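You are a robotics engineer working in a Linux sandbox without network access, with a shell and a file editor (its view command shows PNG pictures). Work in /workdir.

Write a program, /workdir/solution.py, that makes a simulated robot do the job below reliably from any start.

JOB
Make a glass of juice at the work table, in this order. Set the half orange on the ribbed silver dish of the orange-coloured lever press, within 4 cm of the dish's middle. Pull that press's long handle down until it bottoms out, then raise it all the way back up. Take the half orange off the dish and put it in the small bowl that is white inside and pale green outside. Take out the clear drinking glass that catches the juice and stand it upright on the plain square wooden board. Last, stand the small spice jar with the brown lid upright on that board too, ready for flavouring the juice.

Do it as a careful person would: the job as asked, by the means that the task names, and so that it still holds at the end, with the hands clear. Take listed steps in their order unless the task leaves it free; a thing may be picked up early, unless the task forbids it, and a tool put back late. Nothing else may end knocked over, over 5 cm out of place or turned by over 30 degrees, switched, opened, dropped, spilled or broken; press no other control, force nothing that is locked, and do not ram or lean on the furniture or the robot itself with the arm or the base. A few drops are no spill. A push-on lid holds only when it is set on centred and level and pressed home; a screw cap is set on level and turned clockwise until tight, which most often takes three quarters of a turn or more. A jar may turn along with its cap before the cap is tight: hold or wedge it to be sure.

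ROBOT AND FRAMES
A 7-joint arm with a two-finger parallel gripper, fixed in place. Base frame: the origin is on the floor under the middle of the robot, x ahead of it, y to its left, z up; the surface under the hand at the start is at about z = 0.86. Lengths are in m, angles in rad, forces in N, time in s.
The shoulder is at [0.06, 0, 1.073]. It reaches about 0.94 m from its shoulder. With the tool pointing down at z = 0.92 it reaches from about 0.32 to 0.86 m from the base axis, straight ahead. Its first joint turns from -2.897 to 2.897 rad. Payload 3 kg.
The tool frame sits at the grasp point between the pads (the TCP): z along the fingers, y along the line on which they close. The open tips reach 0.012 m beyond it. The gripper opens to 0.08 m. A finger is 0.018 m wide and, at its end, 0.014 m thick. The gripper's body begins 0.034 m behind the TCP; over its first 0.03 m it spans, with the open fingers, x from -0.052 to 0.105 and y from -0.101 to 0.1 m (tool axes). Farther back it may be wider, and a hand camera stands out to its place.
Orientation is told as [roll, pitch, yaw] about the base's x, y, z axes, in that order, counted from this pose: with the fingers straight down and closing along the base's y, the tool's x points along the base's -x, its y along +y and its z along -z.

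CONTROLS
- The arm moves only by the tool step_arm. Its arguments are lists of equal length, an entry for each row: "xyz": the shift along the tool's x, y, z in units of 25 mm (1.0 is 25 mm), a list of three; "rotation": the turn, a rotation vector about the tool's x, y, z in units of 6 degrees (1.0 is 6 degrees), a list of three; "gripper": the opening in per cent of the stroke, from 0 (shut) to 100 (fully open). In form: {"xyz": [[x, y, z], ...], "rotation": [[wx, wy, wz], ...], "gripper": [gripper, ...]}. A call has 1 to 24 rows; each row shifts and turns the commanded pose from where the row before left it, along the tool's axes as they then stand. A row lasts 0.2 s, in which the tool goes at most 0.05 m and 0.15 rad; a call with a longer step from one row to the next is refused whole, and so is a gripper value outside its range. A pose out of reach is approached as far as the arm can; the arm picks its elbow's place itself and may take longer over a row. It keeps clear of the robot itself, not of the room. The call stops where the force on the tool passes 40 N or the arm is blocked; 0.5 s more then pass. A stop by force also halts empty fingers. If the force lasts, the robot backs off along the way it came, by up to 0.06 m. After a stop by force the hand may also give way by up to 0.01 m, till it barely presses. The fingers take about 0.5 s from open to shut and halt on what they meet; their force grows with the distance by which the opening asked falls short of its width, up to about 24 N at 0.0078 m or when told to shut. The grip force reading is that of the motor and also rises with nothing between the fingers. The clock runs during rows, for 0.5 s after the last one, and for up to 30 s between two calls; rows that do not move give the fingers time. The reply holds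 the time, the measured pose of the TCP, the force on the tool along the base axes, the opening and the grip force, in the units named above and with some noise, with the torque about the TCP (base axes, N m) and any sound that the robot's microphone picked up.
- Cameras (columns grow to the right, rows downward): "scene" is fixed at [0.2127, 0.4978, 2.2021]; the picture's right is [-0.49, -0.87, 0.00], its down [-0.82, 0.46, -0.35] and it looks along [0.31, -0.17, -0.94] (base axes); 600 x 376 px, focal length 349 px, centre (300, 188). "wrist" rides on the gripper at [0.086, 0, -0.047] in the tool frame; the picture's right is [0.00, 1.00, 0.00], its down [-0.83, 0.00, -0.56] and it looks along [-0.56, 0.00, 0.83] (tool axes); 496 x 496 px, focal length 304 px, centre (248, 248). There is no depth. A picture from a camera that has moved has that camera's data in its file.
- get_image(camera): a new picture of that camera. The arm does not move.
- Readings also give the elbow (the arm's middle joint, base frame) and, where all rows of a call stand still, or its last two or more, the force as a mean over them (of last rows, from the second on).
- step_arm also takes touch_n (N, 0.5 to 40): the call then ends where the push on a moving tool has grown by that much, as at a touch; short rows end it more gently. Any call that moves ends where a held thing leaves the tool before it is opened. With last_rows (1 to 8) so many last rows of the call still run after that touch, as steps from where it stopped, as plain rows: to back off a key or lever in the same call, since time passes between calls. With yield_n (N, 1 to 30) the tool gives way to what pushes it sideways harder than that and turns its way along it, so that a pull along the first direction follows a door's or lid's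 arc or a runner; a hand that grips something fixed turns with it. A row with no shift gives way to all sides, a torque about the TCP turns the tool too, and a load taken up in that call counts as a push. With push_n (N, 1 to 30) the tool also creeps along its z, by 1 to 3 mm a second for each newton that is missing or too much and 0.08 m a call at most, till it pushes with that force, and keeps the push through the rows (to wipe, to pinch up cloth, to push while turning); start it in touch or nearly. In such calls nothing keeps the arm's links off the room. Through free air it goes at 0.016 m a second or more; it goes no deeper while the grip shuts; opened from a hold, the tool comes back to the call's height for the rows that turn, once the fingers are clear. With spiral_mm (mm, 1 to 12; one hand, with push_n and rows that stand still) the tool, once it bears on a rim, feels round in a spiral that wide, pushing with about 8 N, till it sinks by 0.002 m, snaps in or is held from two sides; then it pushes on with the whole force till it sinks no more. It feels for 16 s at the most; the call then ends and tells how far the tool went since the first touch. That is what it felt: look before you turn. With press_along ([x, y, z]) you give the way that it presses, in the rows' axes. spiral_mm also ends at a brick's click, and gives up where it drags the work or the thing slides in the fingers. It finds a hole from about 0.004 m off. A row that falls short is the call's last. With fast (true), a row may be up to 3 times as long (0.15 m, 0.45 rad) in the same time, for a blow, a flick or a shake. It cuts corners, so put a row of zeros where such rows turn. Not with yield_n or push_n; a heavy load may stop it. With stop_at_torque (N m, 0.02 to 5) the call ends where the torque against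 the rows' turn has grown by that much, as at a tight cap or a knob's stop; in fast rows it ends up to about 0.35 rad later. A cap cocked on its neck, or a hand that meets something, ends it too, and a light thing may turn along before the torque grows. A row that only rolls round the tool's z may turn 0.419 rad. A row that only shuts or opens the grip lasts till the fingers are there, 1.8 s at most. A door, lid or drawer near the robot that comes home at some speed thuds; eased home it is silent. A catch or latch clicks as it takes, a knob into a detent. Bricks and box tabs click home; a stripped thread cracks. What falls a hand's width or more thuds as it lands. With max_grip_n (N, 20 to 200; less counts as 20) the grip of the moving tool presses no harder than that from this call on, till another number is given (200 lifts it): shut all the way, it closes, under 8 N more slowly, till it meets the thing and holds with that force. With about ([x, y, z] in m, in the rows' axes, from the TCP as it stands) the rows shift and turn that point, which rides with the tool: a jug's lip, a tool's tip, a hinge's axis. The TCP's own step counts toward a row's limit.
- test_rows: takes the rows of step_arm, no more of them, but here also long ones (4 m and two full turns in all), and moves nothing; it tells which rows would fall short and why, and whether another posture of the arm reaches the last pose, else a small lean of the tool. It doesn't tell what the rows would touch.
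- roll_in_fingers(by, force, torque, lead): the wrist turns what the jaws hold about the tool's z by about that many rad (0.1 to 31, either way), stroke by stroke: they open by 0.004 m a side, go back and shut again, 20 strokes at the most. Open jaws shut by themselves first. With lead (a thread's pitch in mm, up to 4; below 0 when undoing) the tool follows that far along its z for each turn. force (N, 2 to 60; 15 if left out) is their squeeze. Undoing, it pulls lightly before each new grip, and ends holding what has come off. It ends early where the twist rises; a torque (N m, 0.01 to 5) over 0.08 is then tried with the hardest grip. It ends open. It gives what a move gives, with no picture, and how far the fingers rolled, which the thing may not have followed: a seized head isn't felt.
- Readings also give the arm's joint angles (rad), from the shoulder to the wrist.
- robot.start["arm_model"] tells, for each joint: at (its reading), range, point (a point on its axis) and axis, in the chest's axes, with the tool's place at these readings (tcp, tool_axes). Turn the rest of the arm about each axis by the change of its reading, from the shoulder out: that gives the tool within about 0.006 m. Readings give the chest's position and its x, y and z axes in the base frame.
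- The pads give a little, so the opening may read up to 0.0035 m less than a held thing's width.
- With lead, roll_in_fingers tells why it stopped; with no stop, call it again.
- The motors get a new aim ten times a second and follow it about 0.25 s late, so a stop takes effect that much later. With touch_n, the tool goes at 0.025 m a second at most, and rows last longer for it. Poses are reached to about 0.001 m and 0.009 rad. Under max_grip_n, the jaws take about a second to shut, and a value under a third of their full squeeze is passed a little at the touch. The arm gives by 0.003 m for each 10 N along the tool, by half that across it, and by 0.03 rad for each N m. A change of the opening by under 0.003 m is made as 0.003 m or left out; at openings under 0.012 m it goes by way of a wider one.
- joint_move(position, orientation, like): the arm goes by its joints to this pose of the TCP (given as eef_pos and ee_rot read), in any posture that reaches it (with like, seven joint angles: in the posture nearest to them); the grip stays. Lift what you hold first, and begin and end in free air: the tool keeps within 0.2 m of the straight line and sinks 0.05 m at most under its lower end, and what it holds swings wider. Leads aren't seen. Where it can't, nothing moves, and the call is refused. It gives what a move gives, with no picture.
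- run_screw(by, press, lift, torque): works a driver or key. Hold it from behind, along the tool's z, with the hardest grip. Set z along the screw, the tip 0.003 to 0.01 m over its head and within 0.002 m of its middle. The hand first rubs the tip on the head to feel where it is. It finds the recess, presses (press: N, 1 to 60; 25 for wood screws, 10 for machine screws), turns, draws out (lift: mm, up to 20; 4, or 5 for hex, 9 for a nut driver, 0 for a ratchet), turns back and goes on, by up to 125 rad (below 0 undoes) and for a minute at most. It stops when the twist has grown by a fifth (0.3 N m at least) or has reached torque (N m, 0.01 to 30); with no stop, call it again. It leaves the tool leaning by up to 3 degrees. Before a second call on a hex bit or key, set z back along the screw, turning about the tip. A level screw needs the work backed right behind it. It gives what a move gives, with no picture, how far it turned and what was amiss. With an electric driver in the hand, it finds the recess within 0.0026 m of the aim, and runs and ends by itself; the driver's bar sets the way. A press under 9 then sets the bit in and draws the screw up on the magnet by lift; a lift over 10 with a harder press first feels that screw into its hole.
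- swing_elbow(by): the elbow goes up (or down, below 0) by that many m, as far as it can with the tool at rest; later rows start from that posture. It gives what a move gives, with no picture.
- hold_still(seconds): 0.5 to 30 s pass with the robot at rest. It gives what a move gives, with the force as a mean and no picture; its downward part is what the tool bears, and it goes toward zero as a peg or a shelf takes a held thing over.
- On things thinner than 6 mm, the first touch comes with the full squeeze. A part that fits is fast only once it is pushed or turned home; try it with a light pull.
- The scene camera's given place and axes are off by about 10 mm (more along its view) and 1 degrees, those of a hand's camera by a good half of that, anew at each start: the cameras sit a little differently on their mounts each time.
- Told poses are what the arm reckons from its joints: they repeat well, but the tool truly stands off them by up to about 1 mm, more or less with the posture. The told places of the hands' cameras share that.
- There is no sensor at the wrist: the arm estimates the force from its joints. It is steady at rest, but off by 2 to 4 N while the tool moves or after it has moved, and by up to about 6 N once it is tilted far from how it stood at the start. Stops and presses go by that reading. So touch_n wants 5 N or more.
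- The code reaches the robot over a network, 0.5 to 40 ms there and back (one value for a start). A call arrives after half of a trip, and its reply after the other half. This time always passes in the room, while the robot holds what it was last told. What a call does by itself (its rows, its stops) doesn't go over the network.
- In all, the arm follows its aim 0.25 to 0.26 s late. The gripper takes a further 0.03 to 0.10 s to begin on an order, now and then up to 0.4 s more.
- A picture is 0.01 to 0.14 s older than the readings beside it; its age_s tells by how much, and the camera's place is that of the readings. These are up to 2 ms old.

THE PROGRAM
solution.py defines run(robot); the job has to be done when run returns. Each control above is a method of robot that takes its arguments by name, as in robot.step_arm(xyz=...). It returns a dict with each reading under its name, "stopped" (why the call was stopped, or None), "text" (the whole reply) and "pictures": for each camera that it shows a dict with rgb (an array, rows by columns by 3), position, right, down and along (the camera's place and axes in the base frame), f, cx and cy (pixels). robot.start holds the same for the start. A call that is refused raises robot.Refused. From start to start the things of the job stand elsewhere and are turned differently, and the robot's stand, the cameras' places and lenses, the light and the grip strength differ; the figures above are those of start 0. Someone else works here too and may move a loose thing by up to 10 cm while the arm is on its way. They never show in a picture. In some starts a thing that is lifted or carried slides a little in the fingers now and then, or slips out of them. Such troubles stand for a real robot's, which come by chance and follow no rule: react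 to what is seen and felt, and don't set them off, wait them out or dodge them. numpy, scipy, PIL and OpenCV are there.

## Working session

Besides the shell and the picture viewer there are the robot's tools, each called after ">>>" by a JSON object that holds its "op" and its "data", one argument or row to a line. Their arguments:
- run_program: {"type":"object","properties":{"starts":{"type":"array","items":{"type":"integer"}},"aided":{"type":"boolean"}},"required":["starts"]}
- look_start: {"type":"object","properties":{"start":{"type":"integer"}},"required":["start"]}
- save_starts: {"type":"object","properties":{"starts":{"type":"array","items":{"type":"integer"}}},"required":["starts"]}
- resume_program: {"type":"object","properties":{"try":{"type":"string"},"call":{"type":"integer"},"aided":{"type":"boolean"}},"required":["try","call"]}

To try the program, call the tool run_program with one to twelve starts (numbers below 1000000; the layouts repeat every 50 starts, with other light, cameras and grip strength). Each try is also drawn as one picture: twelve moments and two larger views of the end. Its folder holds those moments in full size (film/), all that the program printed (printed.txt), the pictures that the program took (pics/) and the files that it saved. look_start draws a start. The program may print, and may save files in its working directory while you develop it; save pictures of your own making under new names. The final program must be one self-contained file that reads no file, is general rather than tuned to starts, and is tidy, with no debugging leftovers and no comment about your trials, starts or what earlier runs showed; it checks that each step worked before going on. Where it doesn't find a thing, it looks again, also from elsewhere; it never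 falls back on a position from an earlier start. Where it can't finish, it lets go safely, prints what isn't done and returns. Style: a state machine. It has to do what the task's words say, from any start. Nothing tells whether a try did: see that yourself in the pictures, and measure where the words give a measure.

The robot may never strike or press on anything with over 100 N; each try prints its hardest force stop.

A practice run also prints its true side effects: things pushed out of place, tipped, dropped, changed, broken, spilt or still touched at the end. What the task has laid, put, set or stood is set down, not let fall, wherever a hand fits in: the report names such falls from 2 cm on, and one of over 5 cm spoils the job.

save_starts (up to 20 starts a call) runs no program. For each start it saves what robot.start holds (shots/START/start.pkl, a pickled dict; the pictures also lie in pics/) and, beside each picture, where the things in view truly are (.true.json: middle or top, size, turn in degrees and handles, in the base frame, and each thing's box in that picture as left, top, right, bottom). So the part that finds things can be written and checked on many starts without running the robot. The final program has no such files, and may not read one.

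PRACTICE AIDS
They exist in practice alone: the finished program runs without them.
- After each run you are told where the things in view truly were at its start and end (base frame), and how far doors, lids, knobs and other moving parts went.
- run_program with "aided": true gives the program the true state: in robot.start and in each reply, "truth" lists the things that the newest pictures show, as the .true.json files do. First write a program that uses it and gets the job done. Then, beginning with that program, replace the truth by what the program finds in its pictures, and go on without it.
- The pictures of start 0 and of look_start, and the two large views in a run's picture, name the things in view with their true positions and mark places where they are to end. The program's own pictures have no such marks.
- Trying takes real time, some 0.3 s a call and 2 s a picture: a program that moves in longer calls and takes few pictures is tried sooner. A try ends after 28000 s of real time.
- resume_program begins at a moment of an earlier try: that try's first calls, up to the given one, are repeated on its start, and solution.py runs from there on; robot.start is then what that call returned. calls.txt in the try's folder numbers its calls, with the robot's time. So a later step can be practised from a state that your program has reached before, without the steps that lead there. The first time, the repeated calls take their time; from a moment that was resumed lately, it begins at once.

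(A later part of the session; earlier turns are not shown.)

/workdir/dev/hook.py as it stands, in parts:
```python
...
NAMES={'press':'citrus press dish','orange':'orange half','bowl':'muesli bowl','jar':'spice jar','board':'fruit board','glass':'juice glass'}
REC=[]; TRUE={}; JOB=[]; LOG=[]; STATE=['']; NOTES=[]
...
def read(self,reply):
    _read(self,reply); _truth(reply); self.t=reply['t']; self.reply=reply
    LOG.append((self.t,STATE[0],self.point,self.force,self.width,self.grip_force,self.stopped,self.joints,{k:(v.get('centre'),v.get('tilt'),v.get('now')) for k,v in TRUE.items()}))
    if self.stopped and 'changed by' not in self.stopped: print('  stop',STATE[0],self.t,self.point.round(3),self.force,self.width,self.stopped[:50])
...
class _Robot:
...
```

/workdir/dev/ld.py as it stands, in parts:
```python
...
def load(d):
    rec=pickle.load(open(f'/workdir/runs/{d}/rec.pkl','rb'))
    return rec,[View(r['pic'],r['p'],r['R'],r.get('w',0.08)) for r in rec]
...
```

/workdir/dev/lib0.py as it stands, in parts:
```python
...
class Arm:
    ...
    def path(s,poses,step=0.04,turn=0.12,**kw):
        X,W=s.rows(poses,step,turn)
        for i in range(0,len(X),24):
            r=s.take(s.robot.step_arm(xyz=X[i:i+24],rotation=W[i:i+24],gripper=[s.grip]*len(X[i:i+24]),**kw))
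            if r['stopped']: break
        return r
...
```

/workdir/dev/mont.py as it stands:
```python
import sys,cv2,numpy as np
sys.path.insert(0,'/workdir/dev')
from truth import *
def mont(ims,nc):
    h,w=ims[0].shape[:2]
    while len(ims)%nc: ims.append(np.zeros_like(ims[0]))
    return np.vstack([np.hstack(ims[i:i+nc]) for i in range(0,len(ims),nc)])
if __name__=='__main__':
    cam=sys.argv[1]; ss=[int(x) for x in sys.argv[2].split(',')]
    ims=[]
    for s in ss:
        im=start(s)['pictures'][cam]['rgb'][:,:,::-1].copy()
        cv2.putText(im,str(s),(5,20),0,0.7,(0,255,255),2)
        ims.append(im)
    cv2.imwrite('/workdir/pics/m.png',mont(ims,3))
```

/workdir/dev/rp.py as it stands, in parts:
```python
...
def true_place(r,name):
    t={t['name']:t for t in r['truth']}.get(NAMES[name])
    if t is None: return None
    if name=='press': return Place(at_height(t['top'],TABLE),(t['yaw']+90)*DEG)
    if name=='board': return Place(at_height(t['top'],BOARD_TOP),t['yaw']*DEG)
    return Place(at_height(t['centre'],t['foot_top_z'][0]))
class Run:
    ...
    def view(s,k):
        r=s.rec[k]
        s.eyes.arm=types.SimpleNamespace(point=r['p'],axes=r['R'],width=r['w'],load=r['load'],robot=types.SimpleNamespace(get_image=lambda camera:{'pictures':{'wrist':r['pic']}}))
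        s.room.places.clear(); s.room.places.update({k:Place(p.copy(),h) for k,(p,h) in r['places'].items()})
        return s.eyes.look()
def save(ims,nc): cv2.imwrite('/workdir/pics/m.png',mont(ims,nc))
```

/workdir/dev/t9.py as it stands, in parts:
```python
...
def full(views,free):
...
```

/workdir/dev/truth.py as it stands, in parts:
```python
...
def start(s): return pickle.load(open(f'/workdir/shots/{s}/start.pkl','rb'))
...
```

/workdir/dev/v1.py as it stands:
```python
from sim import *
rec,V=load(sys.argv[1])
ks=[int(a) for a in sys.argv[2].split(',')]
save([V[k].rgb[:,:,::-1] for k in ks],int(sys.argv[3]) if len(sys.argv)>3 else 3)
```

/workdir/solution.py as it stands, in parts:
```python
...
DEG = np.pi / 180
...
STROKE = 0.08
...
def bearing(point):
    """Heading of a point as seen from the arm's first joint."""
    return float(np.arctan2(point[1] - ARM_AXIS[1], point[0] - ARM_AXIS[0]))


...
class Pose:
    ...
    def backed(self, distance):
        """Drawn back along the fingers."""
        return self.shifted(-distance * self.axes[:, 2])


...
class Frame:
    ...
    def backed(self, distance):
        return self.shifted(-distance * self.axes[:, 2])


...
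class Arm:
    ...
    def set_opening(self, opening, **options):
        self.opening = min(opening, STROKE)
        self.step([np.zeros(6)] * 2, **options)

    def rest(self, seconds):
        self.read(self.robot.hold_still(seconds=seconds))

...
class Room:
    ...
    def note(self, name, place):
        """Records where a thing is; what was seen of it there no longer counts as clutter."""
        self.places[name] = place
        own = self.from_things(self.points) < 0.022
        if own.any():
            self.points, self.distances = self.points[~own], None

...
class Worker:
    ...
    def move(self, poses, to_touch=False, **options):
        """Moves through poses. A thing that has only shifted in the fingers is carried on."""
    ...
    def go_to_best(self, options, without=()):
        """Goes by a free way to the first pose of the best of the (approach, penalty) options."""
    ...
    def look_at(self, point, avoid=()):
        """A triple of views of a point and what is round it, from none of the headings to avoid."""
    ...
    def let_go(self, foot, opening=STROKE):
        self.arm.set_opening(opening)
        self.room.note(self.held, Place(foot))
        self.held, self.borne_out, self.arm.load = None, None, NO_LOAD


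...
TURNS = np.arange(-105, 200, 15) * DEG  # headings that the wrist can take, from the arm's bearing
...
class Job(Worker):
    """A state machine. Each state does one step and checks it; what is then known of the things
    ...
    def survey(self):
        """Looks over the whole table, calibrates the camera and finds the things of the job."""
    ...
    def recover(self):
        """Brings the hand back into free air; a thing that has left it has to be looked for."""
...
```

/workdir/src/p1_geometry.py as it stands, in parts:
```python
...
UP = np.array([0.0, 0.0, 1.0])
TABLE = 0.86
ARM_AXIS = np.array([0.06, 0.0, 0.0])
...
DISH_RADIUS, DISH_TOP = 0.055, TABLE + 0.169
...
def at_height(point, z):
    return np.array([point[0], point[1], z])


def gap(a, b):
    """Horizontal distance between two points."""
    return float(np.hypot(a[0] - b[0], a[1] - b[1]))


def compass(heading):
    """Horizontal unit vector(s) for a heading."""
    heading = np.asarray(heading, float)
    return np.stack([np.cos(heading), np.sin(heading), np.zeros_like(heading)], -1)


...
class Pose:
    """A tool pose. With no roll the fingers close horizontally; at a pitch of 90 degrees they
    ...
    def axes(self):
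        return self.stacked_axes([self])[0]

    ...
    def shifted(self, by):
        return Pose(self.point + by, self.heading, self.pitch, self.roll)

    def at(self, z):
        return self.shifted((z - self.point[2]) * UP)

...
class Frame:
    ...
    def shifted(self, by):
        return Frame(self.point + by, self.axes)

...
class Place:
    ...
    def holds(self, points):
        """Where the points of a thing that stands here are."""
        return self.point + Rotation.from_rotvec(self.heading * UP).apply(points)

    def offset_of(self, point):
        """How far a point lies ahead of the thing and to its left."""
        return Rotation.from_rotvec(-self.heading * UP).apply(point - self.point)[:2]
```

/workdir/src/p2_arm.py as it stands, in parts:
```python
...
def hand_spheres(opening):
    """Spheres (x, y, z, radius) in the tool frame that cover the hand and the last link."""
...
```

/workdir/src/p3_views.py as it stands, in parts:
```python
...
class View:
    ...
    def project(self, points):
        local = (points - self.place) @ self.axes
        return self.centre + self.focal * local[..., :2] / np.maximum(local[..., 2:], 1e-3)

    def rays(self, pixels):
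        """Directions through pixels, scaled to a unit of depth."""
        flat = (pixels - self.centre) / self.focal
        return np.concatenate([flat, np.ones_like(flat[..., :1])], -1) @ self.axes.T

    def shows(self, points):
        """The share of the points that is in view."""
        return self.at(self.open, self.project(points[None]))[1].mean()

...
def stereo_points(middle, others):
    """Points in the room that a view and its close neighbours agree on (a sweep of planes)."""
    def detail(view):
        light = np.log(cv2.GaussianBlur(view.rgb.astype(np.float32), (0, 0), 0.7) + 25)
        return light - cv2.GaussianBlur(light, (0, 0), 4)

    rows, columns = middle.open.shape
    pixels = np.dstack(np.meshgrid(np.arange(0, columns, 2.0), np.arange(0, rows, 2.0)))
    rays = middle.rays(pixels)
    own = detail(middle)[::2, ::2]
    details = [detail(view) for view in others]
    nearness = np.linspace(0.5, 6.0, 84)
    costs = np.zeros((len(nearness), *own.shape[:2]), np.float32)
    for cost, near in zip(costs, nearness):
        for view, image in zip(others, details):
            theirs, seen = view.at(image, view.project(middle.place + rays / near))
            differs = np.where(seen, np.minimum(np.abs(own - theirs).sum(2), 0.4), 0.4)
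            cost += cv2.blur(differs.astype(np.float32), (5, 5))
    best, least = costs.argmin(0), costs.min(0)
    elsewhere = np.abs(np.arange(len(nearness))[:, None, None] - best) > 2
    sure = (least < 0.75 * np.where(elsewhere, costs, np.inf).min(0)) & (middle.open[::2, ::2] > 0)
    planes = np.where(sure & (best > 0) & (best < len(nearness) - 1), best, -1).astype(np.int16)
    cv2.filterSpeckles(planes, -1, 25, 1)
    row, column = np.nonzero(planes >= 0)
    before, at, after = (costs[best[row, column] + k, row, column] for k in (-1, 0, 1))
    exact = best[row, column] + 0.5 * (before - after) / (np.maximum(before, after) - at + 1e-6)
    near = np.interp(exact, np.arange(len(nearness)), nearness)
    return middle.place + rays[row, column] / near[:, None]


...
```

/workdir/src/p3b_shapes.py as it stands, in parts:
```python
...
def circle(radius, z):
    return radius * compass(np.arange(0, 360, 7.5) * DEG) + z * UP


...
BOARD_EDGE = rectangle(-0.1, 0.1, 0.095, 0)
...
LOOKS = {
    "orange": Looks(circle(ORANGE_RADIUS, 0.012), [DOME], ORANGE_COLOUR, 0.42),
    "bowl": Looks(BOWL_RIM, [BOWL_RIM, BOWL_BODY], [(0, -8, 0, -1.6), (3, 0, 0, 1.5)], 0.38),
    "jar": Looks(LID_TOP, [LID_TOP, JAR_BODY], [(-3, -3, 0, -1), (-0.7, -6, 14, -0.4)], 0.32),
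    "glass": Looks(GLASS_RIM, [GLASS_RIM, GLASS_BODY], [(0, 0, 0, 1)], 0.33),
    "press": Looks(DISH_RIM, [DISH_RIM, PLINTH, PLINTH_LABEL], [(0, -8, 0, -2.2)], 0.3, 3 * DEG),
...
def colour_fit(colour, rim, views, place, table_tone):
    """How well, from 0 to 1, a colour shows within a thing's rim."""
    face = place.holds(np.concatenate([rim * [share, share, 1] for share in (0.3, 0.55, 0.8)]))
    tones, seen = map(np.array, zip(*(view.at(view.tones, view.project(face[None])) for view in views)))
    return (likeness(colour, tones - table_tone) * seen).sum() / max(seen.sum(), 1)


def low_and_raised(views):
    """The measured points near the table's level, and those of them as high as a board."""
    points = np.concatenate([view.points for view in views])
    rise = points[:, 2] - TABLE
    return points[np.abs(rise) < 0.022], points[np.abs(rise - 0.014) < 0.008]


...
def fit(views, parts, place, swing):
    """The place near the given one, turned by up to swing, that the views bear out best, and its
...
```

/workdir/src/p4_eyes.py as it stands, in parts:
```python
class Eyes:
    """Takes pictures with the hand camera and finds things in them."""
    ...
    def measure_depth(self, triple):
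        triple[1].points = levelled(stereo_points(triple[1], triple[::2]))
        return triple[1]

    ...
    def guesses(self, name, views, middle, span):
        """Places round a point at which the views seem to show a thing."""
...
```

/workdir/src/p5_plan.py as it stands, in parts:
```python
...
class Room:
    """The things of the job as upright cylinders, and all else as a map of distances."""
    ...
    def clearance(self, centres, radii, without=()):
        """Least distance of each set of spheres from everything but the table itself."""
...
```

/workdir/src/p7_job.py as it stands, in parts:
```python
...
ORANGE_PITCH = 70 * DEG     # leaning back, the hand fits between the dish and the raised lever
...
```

View /workdir/pics/m.png

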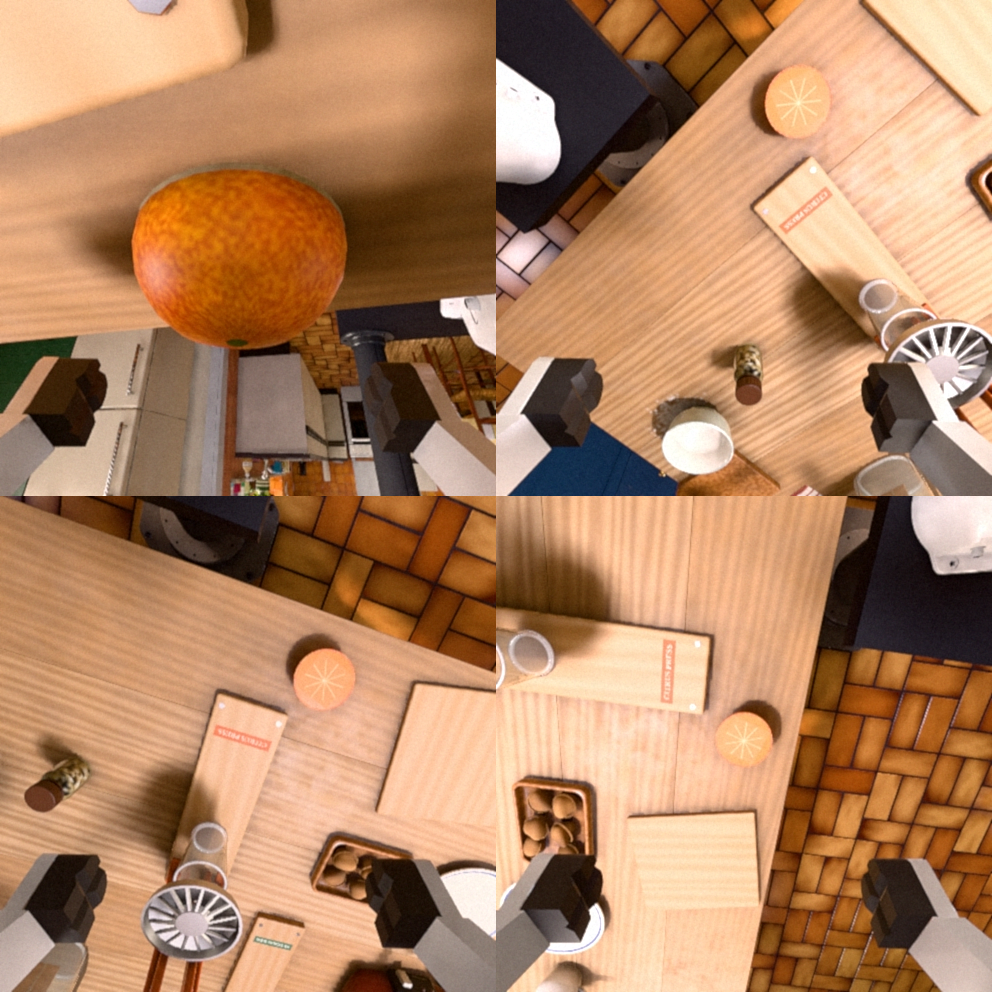

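```bash
cd /workdir/dev; cat > l3.py <<'E'
import pickle,sys,glob,numpy as np
sys.path.insert(0,'/workdir')
N={'orange':'orange half','glass':'juice glass','jar':'spice jar'}
for d in sys.argv[1:]:
    L=pickle.load(open(d+'/log.pkl','rb'))[0]; out=[]; prev=None; t0=0
    for t,st,p,f,w,g,stop,q,tr in L:
        held=None
        for n,k in N.items():
            if k in tr and tr[k][0] and np.linalg.norm(np.array(tr[k][0])-p)<0.06 and g>5 and 0.03<w<0.074: held=n
        if held:
            c=np.array(tr[N[held]][0]); dz=p[2]-c[2]
            if prev is None or prev[0]!=held: t0=t; z0=p[2]
            elif abs(dz-prev[1])>0.0022 or abs(w-prev[2])>0.0008: out.append(f"{held[0]}:{st[:6]} +{t-t0:.0f}s h{(p[2]-z0)*100:.0f} dz{(dz-prev[1])*1000:.0f} w{prev[2]*1000:.1f}>{w*1000:.1f} t{tr[N[held]][1]}")
            prev=(held,dz,w)
        else:
            if prev and stop and 'left the' in stop: out.append(f"DROP {prev[0]} {st[:6]} +{t-t0:.0f}s h{(p[2]-z0)*100:.0f} w{prev[2]*1000:.1f}>{w*1000:.1f}")
            prev=None
    out=[o for o in out if not ('fill_b' in o and 'DROP' not in o and abs(float(o.split('>')[1].split()[0])-float(o.split(' w')[1].split('>')[0]))<0.8)]
    print(d.split('/')[-1],' | '.join(out))
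E
python l3.py ../runs/028_* ../runs/029_*
```

```text
028_start30 o:fill_b +8s h-2 dz6 w67.7>65.9 t29
028_start41 o:search +22s h12 dz2 w67.4>66.5 t1 | g:take_g +3s h3 dz7 w66.0>59.3 t0
028_start5 DROP orange take_o +2s h8 w68.0>54.7
028_start7 
029_start10 
029_start11 
029_start12 
029_start13 
029_start15 
029_start16 DROP orange take_o +2s h4 w67.5>49.7 | o:fill_b +8s h15 dz9 w67.3>64.4 t0
029_start19 
029_start21 
029_start22 DROP orange take_o +1s h6 w68.0>63.8 | DROP orange load_p +3s h9 w67.6>44.1
029_start23 DROP orange load_p +4s h14 w68.3>48.4 | o:take_o +2s h5 dz3 w67.3>66.3 t1 | o:fill_b +8s h-1 dz6 w66.3>64.7 t13 | g:take_g +3s h2 dz0 w65.9>64.5 t1
029_start25 
029_start8 o:load_p +12s h20 dz4 w67.8>66.7 t2 | DROP jar take_j +1s h7 w43.6>0.0
```

```bash
cd /workdir/dev; cat > r6.py <<'E'
from rp import *
R=Run('029_start13'); r=R.rec[-1]; R.view(len(R.rec)-1)
R.room.points=R.points; R.room.places.pop('orange',None)
press=R.room.places['press']; print(press)
pose = Pose(at_height(press.point, DISH_TOP + 0.0155), press.heading, ORANGE_PITCH).shifted(0.038*UP-0.12*compass(press.heading))
h=hand_spheres(0.068); c=pose.point+h[:,:3]@pose.axes.T
print(np.round([R.room.clearance(c[i:i+1],h[i:i+1,3]) for i in range(len(h))],3))
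d=np.linalg.norm(R.points[:,None]-c,axis=-1)-h[:,3]
P=R.points[d.min(1)<0.03]; print(len(P),P[::max(1,len(P)//10)].round(3))
for l in R.LOG[-14:]: print(round(l[0],1),l[1],l[2].round(3),l[7].round(2))
E
python r6.py; python v1.py 029_start13 1,4,7 3
```

```text
Place(point=array([0.6046, 0.2805, 0.86  ]), heading=np.float64(0.0))
[ 0.078  0.097  0.078  0.097  0.114  0.097  0.082  0.071  0.066  0.067
  0.075  0.087  0.08   0.052  0.034  0.033  0.05   0.068  0.103  0.075
 -0.024  0.059 -0.021 -0.001  0.029]
31 [[0.434 0.316 1.245]
 [0.435 0.314 1.243]
 [0.436 0.311 1.239]
 [0.437 0.308 1.238]
 [0.438 0.305 1.236]
 [0.439 0.301 1.236]
 [0.434 0.313 1.244]
 [0.434 0.311 1.241]
 [0.435 0.308 1.239]
 [0.437 0.302 1.236]
 [0.438 0.298 1.235]]
58.4 take_orange [ 0.259 -0.304  1.304] [-0.7  -0.7  -0.08  2.17 -0.37  1.51  1.12]
64.2 take_orange [ 0.307 -0.11   1.137] [ 0.38 -1.4  -0.69  2.73 -0.47  1.45 -0.69]
69.5 take_orange [0.354 0.084 0.97 ] [ 1.63 -1.25 -1.25  2.62 -0.89  1.7  -2.37]
70.6 take_orange [0.358 0.101 0.956] [ 1.74 -1.25 -1.29  2.6  -0.96  1.72 -2.51]
71.8 take_orange [0.357 0.1   0.915] [ 1.74 -1.24 -1.4   2.64 -1.05  1.64 -2.51]
74.5 take_orange [0.356 0.099 0.875] [ 1.77 -1.24 -1.52  2.66 -1.15  1.57 -2.49]
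76.2 take_orange [0.356 0.099 0.875] [ 1.77 -1.24 -1.52  2.66 -1.15  1.58 -2.5 ]
78.1 take_orange [0.358 0.101 0.956] [ 1.74 -1.25 -1.28  2.61 -0.96  1.72 -2.52]
80.4 recover [0.358 0.1   0.956] [ 1.74 -1.25 -1.28  2.61 -0.96  1.72 -2.52]
81.7 recover [0.357 0.099 0.922] [ 1.74 -1.24 -1.38  2.64 -1.03  1.65 -2.51]
85.2 recover [0.357 0.099 0.882] [ 1.76 -1.23 -1.5   2.65 -1.13  1.58 -2.5 ]
86.9 recover [0.357 0.099 0.876] [ 1.77 -1.24 -1.52  2.65 -1.16  1.59 -2.49]
88.0 recover [0.357 0.099 0.876] [ 1.77 -1.24 -1.52  2.65 -1.16  1.59 -2.5 ]
89.9 recover [0.357 0.1   0.956] [ 1.73 -1.24 -1.29  2.61 -0.96  1.71 -2.51]
```

```bash
cd /workdir/dev; cat > r7.py <<'E'
from rp import *
import os
for d in sys.argv[1:]:
    d=d.split('/')[-1]; f=f'/workdir/dev/st_{d}.pkl'
    if os.path.exists(f): continue
    R=Run(d); out=[]
    for i in range(5):
        vs=[R.view(3*i+k) for k in range(3)]; out.append(R.eyes.measure_depth(vs).points.astype(np.float32))
    pickle.dump(out,open(f,'wb'))
E
time python r7.py ../runs/028_* ../runs/029_*
cat > r8.py <<'E'
from rp import *
from scipy import ndimage
def depth_map(v):
    D=np.full((124,124),np.inf,np.float32); px=np.int32(v.project(v.points)/4).clip(0,123)
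    np.minimum.at(D,(px[:,1],px[:,0]),(v.points-v.place)@v.axes[:,2])
    return D
def through(v,D,P,k):
    E=cv2.erode(np.minimum(D,9),np.ones((k,k)))
    n=cv2.blur(np.isfinite(D).astype(np.float32),(k,k))
    px=np.int32(v.project(P)/4); ok=(px>=0).all(1)&(px<124).all(1); px=px.clip(0,123)
    z=(P-v.place)@v.axes[:,2]; e=E[px[:,1],px[:,0]]
    return ok&(z>0.05)&(n[px[:,1],px[:,0]]>0.3)&(e>z+0.04), ok&(np.abs(e-z)<0.03)
def clusters(P):
    edges=[low+Room.CELL*(np.arange(n+1)-0.5) for low,n in zip(Room.CORNER,Room.CELLS)]
    S=np.histogramdd(P,edges)[0]>=3
    C=Room.CORNER+Room.CELL*np.argwhere(S)
    return C
tot=np.zeros(4)
for d in sys.argv[1:]:
    d=d.split('/')[-1]; R=Run(d); PS=pickle.load(open(f'st_{d}.pkl','rb')); V=[R.view(3*i+1) for i in range(5)]
    for v,p in zip(V,PS): v.points=p.astype(float)
    Ds=[depth_map(v) for v in V]; A=[];B=[]
    press=true_place(R.rec[14],'press')
    for i,v in enumerate(V):
        P=v.points; P=P[(P[:,2]>TABLE+0.028)&(np.hypot(*(P-ARM_AXIS).T[:2])>0.2)]
        r=[through(V[j],Ds[j],P,5) for j in range(5) if j!=i]
        t=np.sum([x[0] for x in r],0); c=np.sum([x[1] for x in r],0)
        A.append(P); B.append(P[t<=c])
    res=[]
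    for P in (A,B):
        C=clusters(np.concatenate(P)); o=np.array([press.offset_of(c) for c in C])
        ph=(C[:,2]>0.99)&(o[:,0]<-0.075)&(np.abs(C[:,1])<0.9)
        res+=[len(C),ph.sum()]
    tot+=res; print(d,res,C[ph][:3].round(2).tolist())
print(tot)
E
python r8.py ../runs/028_* ../runs/029_*
```

```text
028_start30 [1597, np.int64(0), 1596, np.int64(0)] []
028_start41 [1707, np.int64(0), 1678, np.int64(0)] []
028_start5 [2245, np.int64(0), 2225, np.int64(0)] []
028_start7 [2194, np.int64(0), 2179, np.int64(0)] []
029_start10 [2038, np.int64(3), 2018, np.int64(3)] [[0.44, -0.16, 1.25], [0.44, -0.16, 1.26], [0.44, -0.15, 1.25]]
029_start11 [2648, np.int64(0), 2642, np.int64(0)] []
029_start12 [1725, np.int64(0), 1712, np.int64(0)] []
029_start13 [2072, np.int64(6), 2055, np.int64(2)] [[0.45, -0.16, 1.22], [0.45, -0.15, 1.22]]
029_start15 [2102, np.int64(0), 2064, np.int64(0)] []
029_start16 [2252, np.int64(0), 2240, np.int64(0)] []
029_start19 [2165, np.int64(0), 2154, np.int64(0)] []
029_start21 [1889, np.int64(0), 1882, np.int64(0)] []
029_start22 [1885, np.int64(0), 1863, np.int64(0)] []
029_start23 [1846, np.int64(3), 1829, np.int64(3)] [[0.47, 0.06, 1.24], [0.47, 0.06, 1.25], [0.48, 0.06, 1.25]]
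029_start25 [2142, np.int64(0), 2112, np.int64(0)] []
029_start8 [2289, np.int64(0), 2267, np.int64(0)] []
[3.2796e+04 1.2000e+01 3.2516e+04 8.0000e+00]
real	1m26.730s
user	1m19.103s
sys	0m4.082s
```

```bash
cd /workdir/dev; cat > r9.py <<'E'
from rp import *
ims=[];H=[]
for d in ('029_start10','029_start13','029_start23'):
    R=Run(d); PS=pickle.load(open(f'st_{d}.pkl','rb')); press=true_place(R.rec[14],'press')
    for i,P in enumerate(PS):
        v=R.view(3*i+1); P=P.astype(float); z=(P-v.place)@v.axes[:,2]
        ph=(P[:,2]>1.0)&(P[:,0]<0.52)&(np.hypot(*(P-ARM_AXIS).T[:2])>0.2)
        H.append(np.histogram(1/z[~ph&(P[:,2]>0.89)],np.arange(2,6.1,0.5))[0])
        if ph.sum()>10:
            im=v.rgb[:,:,::-1].copy()
            for q in v.project(P[ph]): cv2.circle(im,tuple(np.int32(q)),1,(255,0,0),-1)
            ims.append(cv2.resize(im,None,fx=0.7,fy=0.7)); print(d,i,ph.sum(),np.percentile(1/z[ph],[0,50,100]).round(2))
print(np.sum(H,0)); save(ims[:6],3)
E
python r9.py
```

```text
029_start10 3 28 [5.56 5.62 5.67]
029_start13 1 31 [4.98 5.05 5.21]
029_start13 3 29 [4.79 4.82 4.84]
029_start23 2 43 [5.44 5.49 5.56]
[16920  4072  4059  1672     0     0     0     0]
```

View /workdir/pics/m.png

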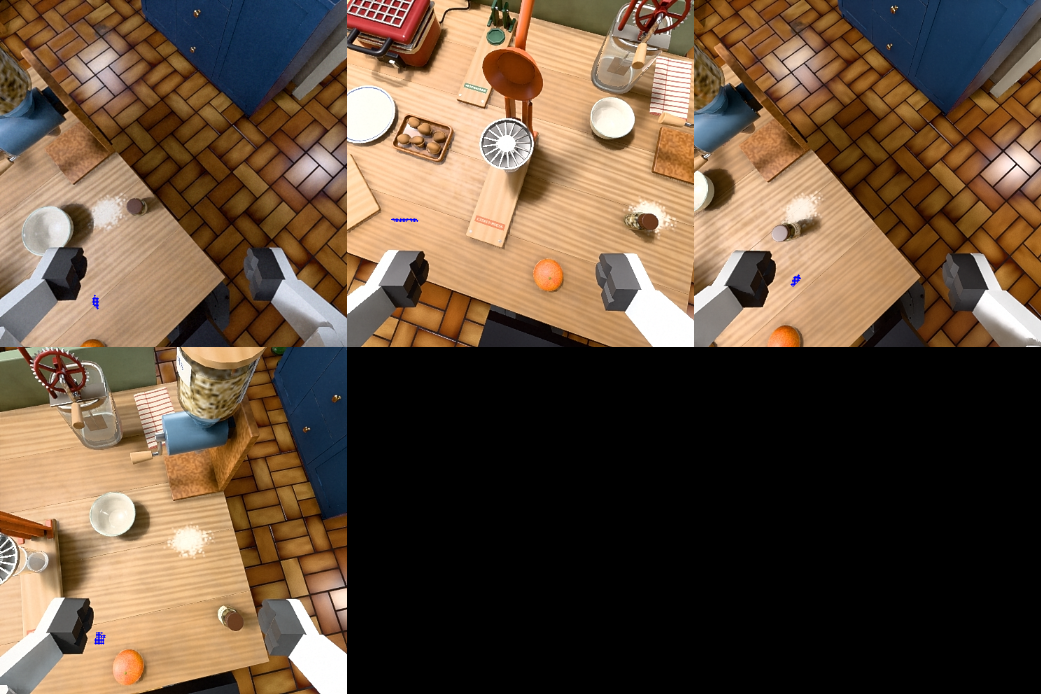

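```bash
cd /workdir; cat > dev/ed.py <<'E'
def sub(p,a,b):
    p='/workdir/'+p; s=open(p).read(); assert s.count(a)==1,(p,a,s.count(a)); open(p,'w').write(s.replace(a,b))
E
cd dev; python - <<'E'
from ed import sub
sub('src/p3_views.py',"""    sure = (least < 0.75 * np.where(elsewhere, costs, np.inf).min(0)) & (middle.open[::2, ::2] > 0)
""","""    sure = least < 0.75 * np.where(elsewhere, costs, np.inf).min(0)
    on_table = middle.place + rays * (middle.place[2] - TABLE) / np.maximum(-rays[..., 2:], 0.1)
    for view in (middle, *others):  # where the true match may be hidden, a false one would win
        sure &= view.at(view.open, view.project(on_table))[1]
""")
sub('src/p3_views.py',"np.linspace(0.5, 6.0, 84)","np.linspace(0.5, 4.7, 64)")
E
rm st_*.pkl; time python r7.py ../runs/028_* ../runs/029_*; python r8.py ../runs/028_* ../runs/029_* | cut -c1-100 | tail -1
```

```text
[32887.     0. 32605.     0.]
real	1m5.524s
user	1m0.841s
sys	0m1.758s
```

```bash
cd /workdir/dev; python - <<'E'
from rp import *
ims=[]
for d,k in (('029_start10',34),('029_start11',30),('029_start11',38),('029_start11',47),('029_start23',43),('029_start16',43)):
    R=Run(d); v=R.view(k); im=v.rgb[:,:,::-1].copy(); t=true_place(R.rec[k],'board')
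    for q in v.project(t.holds(BOARD_EDGE)): cv2.circle(im,tuple(np.int32(q)),3,(255,0,0),-1)
    ims.append(cv2.resize(im,None,fx=0.75,fy=0.75))
save(ims,3)
E
```

```text
(no output)
```

View /workdir/pics/m.png

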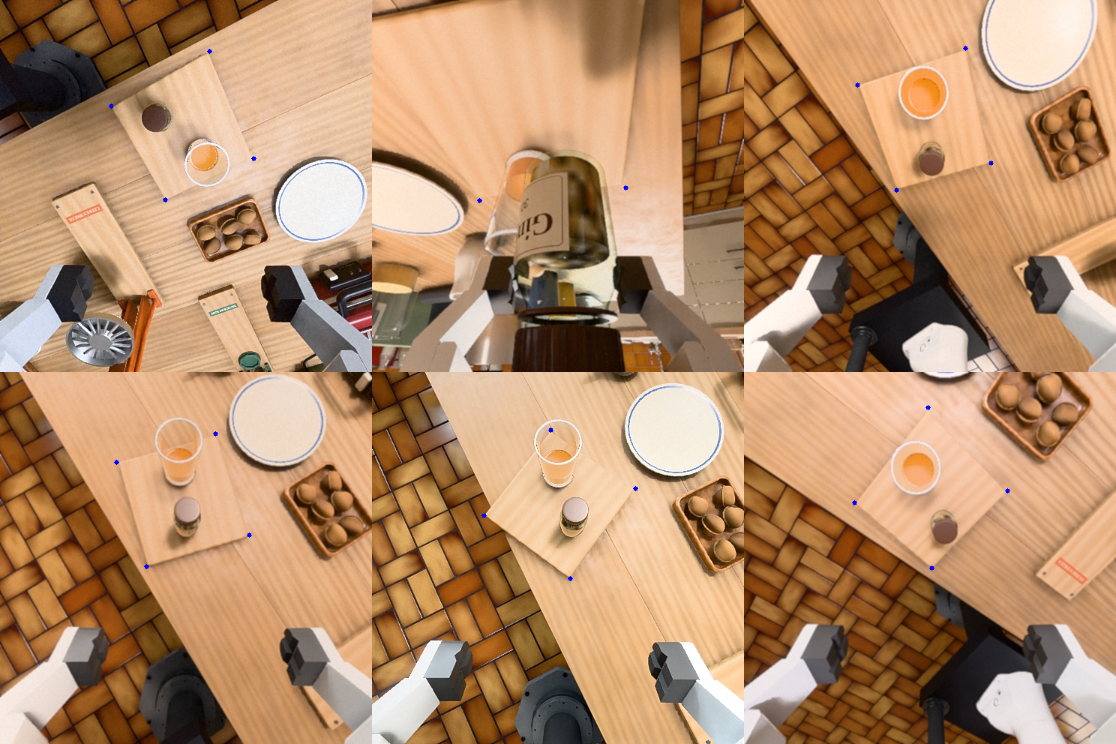

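```bash
cd /workdir/dev; cat > r10.py <<'E'
from rp import *
def parts(R,views,g):
    L=LOOKS['board']; views=[v for v in views if v.shows(g.holds(L.rim))>0.2]
    if not views: return g,(0,0,0)
    p,s=fit(views,L.parts,g,L.swing); c=colour_fit(L.colour,L.rim,views,p,R.eyes.table_tone)
    low,raised=((np.linalg.norm((some-p.point)[:,:2],axis=1)<0.09).sum() for some in low_and_raised(views))
    return p,(s,c,(raised+10)/(low+10))
out=[]
for d in sys.argv[1:]:
    d=d.split('/')[-1]; R=Run(d); seen=0
    for k,st,who,name,b,e in R.NOTES:
        if who!='find' or name!='board' or seen>2: continue
        seen+=1
        if st=='survey':
            views=[R.view(i) for i in range(15)]
            for v,P in zip(views[1::3],pickle.load(open(f'st_{d}.pkl','rb'))): v.points=P.astype(float)
            mid,span=Eyes.TABLE_MIDDLE,Eyes.TABLE_SPAN
        else:
            views=[R.view(i) for i in range(k-2,k+1)]; R.eyes.measure_depth(views); mid,span=R.room.places['board'].point,(0.25,0.25)
        t=true_place(R.rec[k],'board'); G=[parts(R,views,g) for g in R.eyes.guesses('board',views,mid,span)]
        pos=[x for p,x in G if gap(p.point,t.point)<0.015]; neg=[x for p,x in G if gap(p.point,t.point)>0.025]
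        out.append((d,st,pos[0] if pos else None,neg))
pickle.dump(out,open('b.pkl','wb'))
f=lambda x:'%.2f %.2f %.2f'%tuple(x)
for d,st,p,n in out:
    n=max(n,key=lambda x:x[0]*(0.7+0.6*x[1]*x[2]))
    if p is None or p[0]<0.42 or p[1]*p[2]<0.5 or n[0]>0.25: print(d[4:],st[:5],p and f(p),'|',f(n))
print(len(out))
E
python r10.py ../runs/028_* ../runs/029_*
```

```text
start30 surve 0.48 1.00 0.86 | 0.29 0.98 0.87
start30 final 0.41 0.95 0.94 | 0.37 1.00 0.69
start41 surve 0.43 1.00 0.90 | 0.33 1.00 0.88
start41 final 0.40 0.95 0.98 | 0.23 1.00 0.91
start5 surve 0.50 1.00 0.99 | 0.29 0.98 0.69
start7 surve 0.47 1.00 0.77 | 0.28 0.97 0.70
start7 final 0.34 0.92 0.90 | 0.22 0.90 0.78
start10 surve 0.42 1.00 0.78 | 0.28 0.97 0.70
start10 final 0.32 0.98 0.91 | 0.20 1.00 0.61
start10 searc 0.33 0.99 0.84 | 0.24 1.00 0.34
start11 surve 0.43 0.99 0.84 | 0.27 0.99 0.84
start11 searc 0.49 0.99 0.96 | 0.43 1.00 0.84
start11 final 0.31 0.93 0.84 | 0.18 0.91 0.78
start12 surve 0.52 0.98 0.93 | 0.27 0.99 0.94
start12 final 0.37 0.94 0.98 | 0.21 1.00 0.93
start15 final 0.39 0.99 0.96 | 0.25 0.98 0.83
start16 surve 0.39 1.00 0.70 | 0.26 0.98 0.66
start16 final 0.34 0.95 0.76 | 0.23 0.94 0.80
start19 surve 0.46 0.99 0.96 | 0.40 0.85 0.59
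start21 surve 0.48 1.00 0.87 | 0.26 0.95 0.72
start21 final 0.38 0.90 0.60 | 0.17 0.96 0.65
start23 surve 0.55 1.00 0.97 | 0.28 0.99 0.68
start23 final 0.37 0.91 0.80 | 0.10 0.98 0.77
start23 final 0.37 0.95 0.97 | 0.11 1.00 0.93
start25 surve 0.45 1.00 0.93 | 0.30 1.00 0.92
start25 final 0.39 0.98 0.91 | 0.24 0.94 0.78
start8 surve 0.42 1.00 0.93 | 0.28 1.00 0.89
start8 final 0.37 0.98 0.76 | 0.23 0.97 0.66
33
```

```bash
cd /workdir; cat > dev/fault_sample.py <<'E'

# ---- sampling of fallen things (development only)
def tip_over(job,name,pitch,z,rng):
    base=job.taken_by[-1].point
    opts=[([p,p],rng.uniform(0,0.6)) for t in TURNS for p in [Pose(at_height(base,z),bearing(base)+t,pitch*DEG)]]
    job.go_to_best(opts); job.arm.set_opening(STROKE); job.arm.rest(2)
    job.let_go(at_height(job.arm.point,TABLE)); job.move([job.arm.pose.backed(0.08).shifted(0.05*UP)])
    heads=[]
    for _ in range(3):
        STATE[0]='sample '+name; job.look_at(job.places[name].point,heads); heads.append(job.arm.pose.heading)
    t=true_place(name); job.room.note(name,t); print(name,TRUE[NAMES[name]])
def run(robot):
    job=Job(_Robot(robot)); JOB.append(job); rng=np.random.default_rng(int(abs(robot.start['eef_pos'][0])*1e4))
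    try:
        job.survey()
        for name,pitch,z in (('jar',140,0.945),('orange',165,0.935)):
            try:
                getattr(job,'take_'+name)(); tip_over(job,name,pitch,z,rng)
            except Trouble as e: print(name,e); job.recover()
    finally: pickle.dump(REC,open('rec.pkl','wb')); pickle.dump((LOG,NOTES,job.eyes.error,job.eyes.offset,job.eyes.table_tone,job.room.points),open('log.pkl','wb'))
E
cat > dev/mk.sh <<'E'
#!/bin/bash
# mk.sh dev|final [extra development file]
cd /workdir
cat src/p[1-9]*.py > solution.py
if [ "$1" = dev ]; then cat dev/hook.py >> solution.py; fi
if [ -n "$2" ]; then cat dev/$2 >> solution.py; fi
python -c "import solution"
E
bash dev/mk.sh dev fault_sample.py
```

```text
(no output)
```

>>> {"op": "run_program", "data": {
  "starts": [26,27,29,32,33],
  "aided": true
}}

```text
start 26: the program ran to its end; ended at 157 s after 99 calls; force stops 0; side effects: spice ginger tipped; spice ginger was dropped, not set down; picture: runs/030_start26/film.png
truly, at the start (base frame, m): orange half middle [0.475, 0.159, 0.878], turned -19.0 degrees; citrus press dish top [0.605, 0.33, 1.029], turned -90.0 degrees; citrus press lever middle [0.726, 0.33, 1.212], turned to -0.0 degrees (shut 0.0, open 106.0); muesli bowl middle [0.675, 0.092, 0.89], turned -128.0 degrees; juice glass middle [0.605, 0.33, 0.924], turned 90.0 degrees; fruit board top [0.365, 0.67, 0.871], turned -2.0 degrees; spice jar middle [0.463, 0.04, 0.903], turned 109.0 degrees
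truly, at the end (base frame, m): orange half middle [0.465, 0.171, 0.878], turned -80.0 degrees; citrus press dish top [0.605, 0.33, 1.029], turned -90.0 degrees; citrus press lever middle [0.726, 0.33, 1.212], turned to -0.0 degrees (shut 0.0, open 106.0); muesli bowl middle [0.675, 0.092, 0.89], turned -128.0 degrees; juice glass middle [0.605, 0.33, 0.924], turned 90.0 degrees; fruit board top [0.365, 0.67, 0.871], turned -2.0 degrees; spice jar middle [0.479, 0.053, 0.882], turned 110.0 degrees; citrus press middle [0.55, 0.33, 0.976], turned -90.0 degrees; lid middle [0.516, 0.066, 0.882], turned 110.0 degrees; oat flaker crank middle [0.769, -0.01, 1.026], turned to 0.0 degrees (shut 0.0, open 360.0); churn crank middle [0.895, 0.12, 1.09], turned to -0.0 degrees (shut 0.0, open 360.0)
truly, parts that move: citrus press lever turns from 0 (shut) to 106 (open) degrees: -0 at the start, -0 to -0 on the way, -0 at the end; oat flaker crank turns from 0 (shut) to 360 (open) degrees: 0 at the start, 0 to 0 on the way, 0 at the end; churn crank turns from 0 (shut) to 360 (open) degrees: -0 at the start, -0 to -0 on the way, -0 at the end
   14 survey find board 1.04 6
jar {'name': 'spice jar', 'centre': [0.479, 0.053, 0.882], 'size': [0.044, 0.044, 0.086], 'yaw': 110.0, 'tilt': 90, 'foot_top_z': [0.855, 0.909]}
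orange {'name': 'orange half', 'centre': [0.465, 0.171, 0.878], 'size': [0.074, 0.074, 0.037], 'yaw': -80.0, 'tilt': 180, 'foot_top_z': [0.86, 0.897]}

start 27: the program ran to its end; ended at 163 s after 102 calls; force stops 0; side effects: spice ginger tipped; spice ginger was dropped, not set down; picture: runs/030_start27/film.png
truly, at the start (base frame, m): orange half middle [0.429, 0.12, 0.878], turned 161.0 degrees; citrus press dish top [0.655, 0.28, 1.029], turned -90.0 degrees; citrus press lever middle [0.776, 0.28, 1.212], turned to -0.0 degrees (shut 0.0, open 106.0); muesli bowl middle [0.74, 0.089, 0.89], turned -95.0 degrees; juice glass middle [0.655, 0.28, 0.924], turned 90.0 degrees; fruit board top [0.44, 0.644, 0.871], turned -104.0 degrees; spice jar middle [0.419, -0.013, 0.903], turned 111.0 degrees
truly, at the end (base frame, m): orange half middle [0.415, 0.14, 0.878], turned 73.0 degrees; citrus press dish top [0.655, 0.28, 1.029], turned -90.0 degrees; citrus press lever middle [0.776, 0.28, 1.212], turned to -0.0 degrees (shut 0.0, open 106.0); muesli bowl middle [0.74, 0.089, 0.89], turned -95.0 degrees; juice glass middle [0.655, 0.28, 0.924], turned 90.0 degrees; fruit board top [0.44, 0.644, 0.871], turned -104.0 degrees; spice jar middle [0.498, 0.055, 0.882], turned -125.0 degrees; citrus press middle [0.6, 0.28, 0.976], turned -90.0 degrees; lid middle [0.529, 0.032, 0.882], turned -125.0 degrees
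truly, parts that move: citrus press lever turns from 0 (shut) to 106 (open) degrees: -0 at the start, -0 to -0 on the way, -0 at the end; oat flaker crank turns from 0 (shut) to 360 (open) degrees: 0 at the start, 0 to 0 on the way, 0 at the end
jar {'name': 'spice jar', 'centre': [0.498, 0.055, 0.882], 'size': [0.044, 0.044, 0.086], 'yaw': -125.0, 'tilt': 90, 'foot_top_z': [0.851, 0.913]}
orange {'name': 'orange half', 'centre': [0.415, 0.14, 0.878], 'size': [0.074, 0.074, 0.037], 'yaw': 73.0, 'tilt': 180, 'foot_top_z': [0.86, 0.897]}

start 29: the program ran to its end; ended at 163 s after 102 calls; force stops 0; side effects: spice ginger tipped; spice ginger was dropped, not set down; picture: runs/030_start29/film.png
truly, at the start (base frame, m): orange half middle [0.357, 0.234, 0.878], turned -27.0 degrees; citrus press dish top [0.655, 0.23, 1.029], turned -90.0 degrees; citrus press lever middle [0.776, 0.23, 1.212], turned to -0.0 degrees (shut 0.0, open 106.0); muesli bowl middle [0.835, 0.063, 0.89], turned 7.0 degrees; juice glass middle [0.655, 0.23, 0.924], turned 90.0 degrees; fruit board top [0.459, 0.693, 0.871], turned 2.0 degrees; spice jar middle [0.578, -0.148, 0.903], turned 21.0 degrees
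truly, at the end (base frame, m): orange half middle [0.357, 0.231, 0.878], turned -61.0 degrees; citrus press dish top [0.655, 0.23, 1.029], turned -90.0 degrees; citrus press lever middle [0.776, 0.23, 1.212], turned to -0.0 degrees (shut 0.0, open 106.0); muesli bowl middle [0.835, 0.063, 0.89], turned 7.0 degrees; juice glass middle [0.655, 0.23, 0.924], turned 90.0 degrees; fruit board top [0.459, 0.693, 0.871], turned 2.0 degrees; spice jar middle [0.556, -0.174, 0.882], turned -30.0 degrees; citrus press middle [0.6, 0.23, 0.976], turned -90.0 degrees
truly, parts that move: citrus press lever turns from 0 (shut) to 106 (open) degrees: -0 at the start, -0 to -0 on the way, -0 at the end; oat flaker crank turns from 0 (shut) to 360 (open) degrees: 0 at the start, 0 to 0 on the way, 0 at the end; churn crank turns from 0 (shut) to 360 (open) degrees: -0 at the start, -0 to -0 on the way, -0 at the end
jar {'name': 'spice jar', 'centre': [0.556, -0.174, 0.882], 'size': [0.044, 0.044, 0.086], 'yaw': -30.0, 'tilt': 90, 'foot_top_z': [0.851, 0.913]}
orange {'name': 'orange half', 'centre': [0.357, 0.231, 0.878], 'size': [0.074, 0.074, 0.037], 'yaw': -61.0, 'tilt': 180, 'foot_top_z': [0.86, 0.897]}

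start 32: the program ran to its end; ended at 170 s after 102 calls; force stops 0; side effects: spice ginger tipped; picture: runs/030_start32/film.png
truly, at the start (base frame, m): orange half middle [0.363, -0.291, 0.878], turned -38.0 degrees; citrus press dish top [0.59, -0.265, 1.029], turned -135.0 degrees; citrus press lever middle [0.676, -0.351, 1.212], turned to -0.0 degrees (shut 0.0, open 106.0); muesli bowl middle [0.496, -0.376, 0.89], turned 42.0 degrees; juice glass middle [0.59, -0.265, 0.924], turned 45.0 degrees; fruit board top [0.583, 0.105, 0.871], turned 126.0 degrees; spice jar middle [0.251, -0.168, 0.903], turned -145.0 degrees
truly, at the end (base frame, m): orange half middle [0.351, -0.311, 0.878], turned -146.0 degrees; citrus press dish top [0.59, -0.265, 1.029], turned -135.0 degrees; citrus press lever middle [0.676, -0.351, 1.212], turned to -0.0 degrees (shut 0.0, open 106.0); muesli bowl middle [0.496, -0.376, 0.89], turned 42.0 degrees; juice glass middle [0.59, -0.265, 0.924], turned 45.0 degrees; fruit board top [0.583, 0.105, 0.871], turned 126.0 degrees; spice jar middle [0.269, -0.233, 0.882], turned 80.0 degrees; citrus press middle [0.551, -0.226, 0.976], turned -135.0 degrees; lid middle [0.308, -0.24, 0.882], turned 80.0 degrees; churn crank middle [0.647, -0.619, 1.09], turned to -0.0 degrees (shut 0.0, open 360.0)
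truly, parts that move: citrus press lever turns from 0 (shut) to 106 (open) degrees: -0 at the start, -0 to -0 on the way, -0 at the end; oat flaker crank turns from 0 (shut) to 360 (open) degrees: 0 at the start, 0 to 0 on the way, 0 at the end; churn crank turns from 0 (shut) to 360 (open) degrees: -0 at the start, -0 to -0 on the way, -0 at the end
jar {'name': 'spice jar', 'centre': [0.269, -0.233, 0.882], 'size': [0.044, 0.044, 0.086], 'yaw': 80.0, 'tilt': 90, 'foot_top_z': [0.852, 0.912]}
orange {'name': 'orange half', 'centre': [0.351, -0.311, 0.878], 'size': [0.074, 0.074, 0.037], 'yaw': -146.0, 'tilt': 180, 'foot_top_z': [0.86, 0.897]}

start 33: the program ran to its end; ended at 163 s after 101 calls; force stops 0; side effects: spice ginger tipped; spice ginger was dropped, not set down; picture: runs/030_start33/film.png
truly, at the start (base frame, m): orange half middle [0.289, 0.221, 0.878], turned -134.0 degrees; citrus press dish top [0.605, 0.28, 1.029], turned -90.0 degrees; citrus press lever middle [0.726, 0.28, 1.212], turned to -0.0 degrees (shut 0.0, open 106.0); muesli bowl middle [0.709, -0.007, 0.89], turned 35.0 degrees; juice glass middle [0.605, 0.28, 0.924], turned 90.0 degrees; fruit board top [0.373, 0.57, 0.871], turned 52.0 degrees; spice jar middle [0.585, -0.061, 0.903], turned 108.0 degrees
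truly, at the end (base frame, m): orange half middle [0.311, 0.244, 0.878], turned -151.0 degrees; citrus press dish top [0.605, 0.28, 1.029], turned -90.0 degrees; citrus press lever middle [0.726, 0.28, 1.212], turned to -0.0 degrees (shut 0.0, open 106.0); muesli bowl middle [0.709, -0.007, 0.89], turned 35.0 degrees; juice glass middle [0.605, 0.28, 0.924], turned 90.0 degrees; fruit board top [0.373, 0.57, 0.871], turned 52.0 degrees; spice jar middle [0.554, -0.028, 0.882], turned 171.0 degrees; citrus press middle [0.55, 0.28, 0.976], turned -90.0 degrees; fruit board middle [0.373, 0.57, 0.866], turned 52.0 degrees
truly, parts that move: citrus press lever turns from 0 (shut) to 106 (open) degrees: -0 at the start, -0 to -0 on the way, -0 at the end; oat flaker crank turns from 0 (shut) to 360 (open) degrees: 0 at the start, 0 to 0 on the way, 0 at the end; churn crank turns from 0 (shut) to 360 (open) degrees: -0 at the start, -0 to -0 on the way, -0 at the end; churn paddle turns from 0 (shut) to 360 (open) degrees: -0 at the start, -0 to -0 on the way, -0 at the end
jar {'name': 'spice jar', 'centre': [0.554, -0.028, 0.882], 'size': [0.044, 0.044, 0.086], 'yaw': 171.0, 'tilt': 90, 'foot_top_z': [0.853, 0.911]}
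orange {'name': 'orange half', 'centre': [0.311, 0.244, 0.878], 'size': [0.074, 0.074, 0.037], 'yaw': -151.0, 'tilt': 180, 'foot_top_z': [0.86, 0.897]}
```

```bash
cd /workdir/dev; cat > r11.py <<'E'
from rp import *
ims=[]
for s in (26,27,29,32,33):
    R=Run(f'030_start{s}'); row=[]
    for name,js in (('jar',(1,4,7)),('orange',(1,4,7))):
        ks=[k for k,r in enumerate(R.rec) if r['tag']=='sample '+name][:9]
        for j in js:
            v=R.view(ks[j]); t={t['name']:t for t in R.rec[ks[j]]['truth']}[NAMES[name]]
            c=v.project(np.array(t['centre'])); im=cv2.getRectSubPix(v.rgb[:,:,::-1].copy(),(90,90),tuple(map(float,c)))
            ims.append(cv2.resize(im,None,fx=2,fy=2,interpolation=cv2.INTER_CUBIC))
        if name=='orange':
            T=v.at(v.tones,v.project((np.array(t['centre'])+circle(0.027,0.019))[None]))[0][0]-R.eyes.table_tone
            print(s,np.median(T,0).round(2))
save(ims,6)
E
python r11.py
```

```text
26 [0.04 0.03 0.06]
27 [0.06 0.3  0.14]
29 [-0.09  0.18  0.11]
32 [0.   0.18 0.12]
33 [0.11 0.21 0.11]
```

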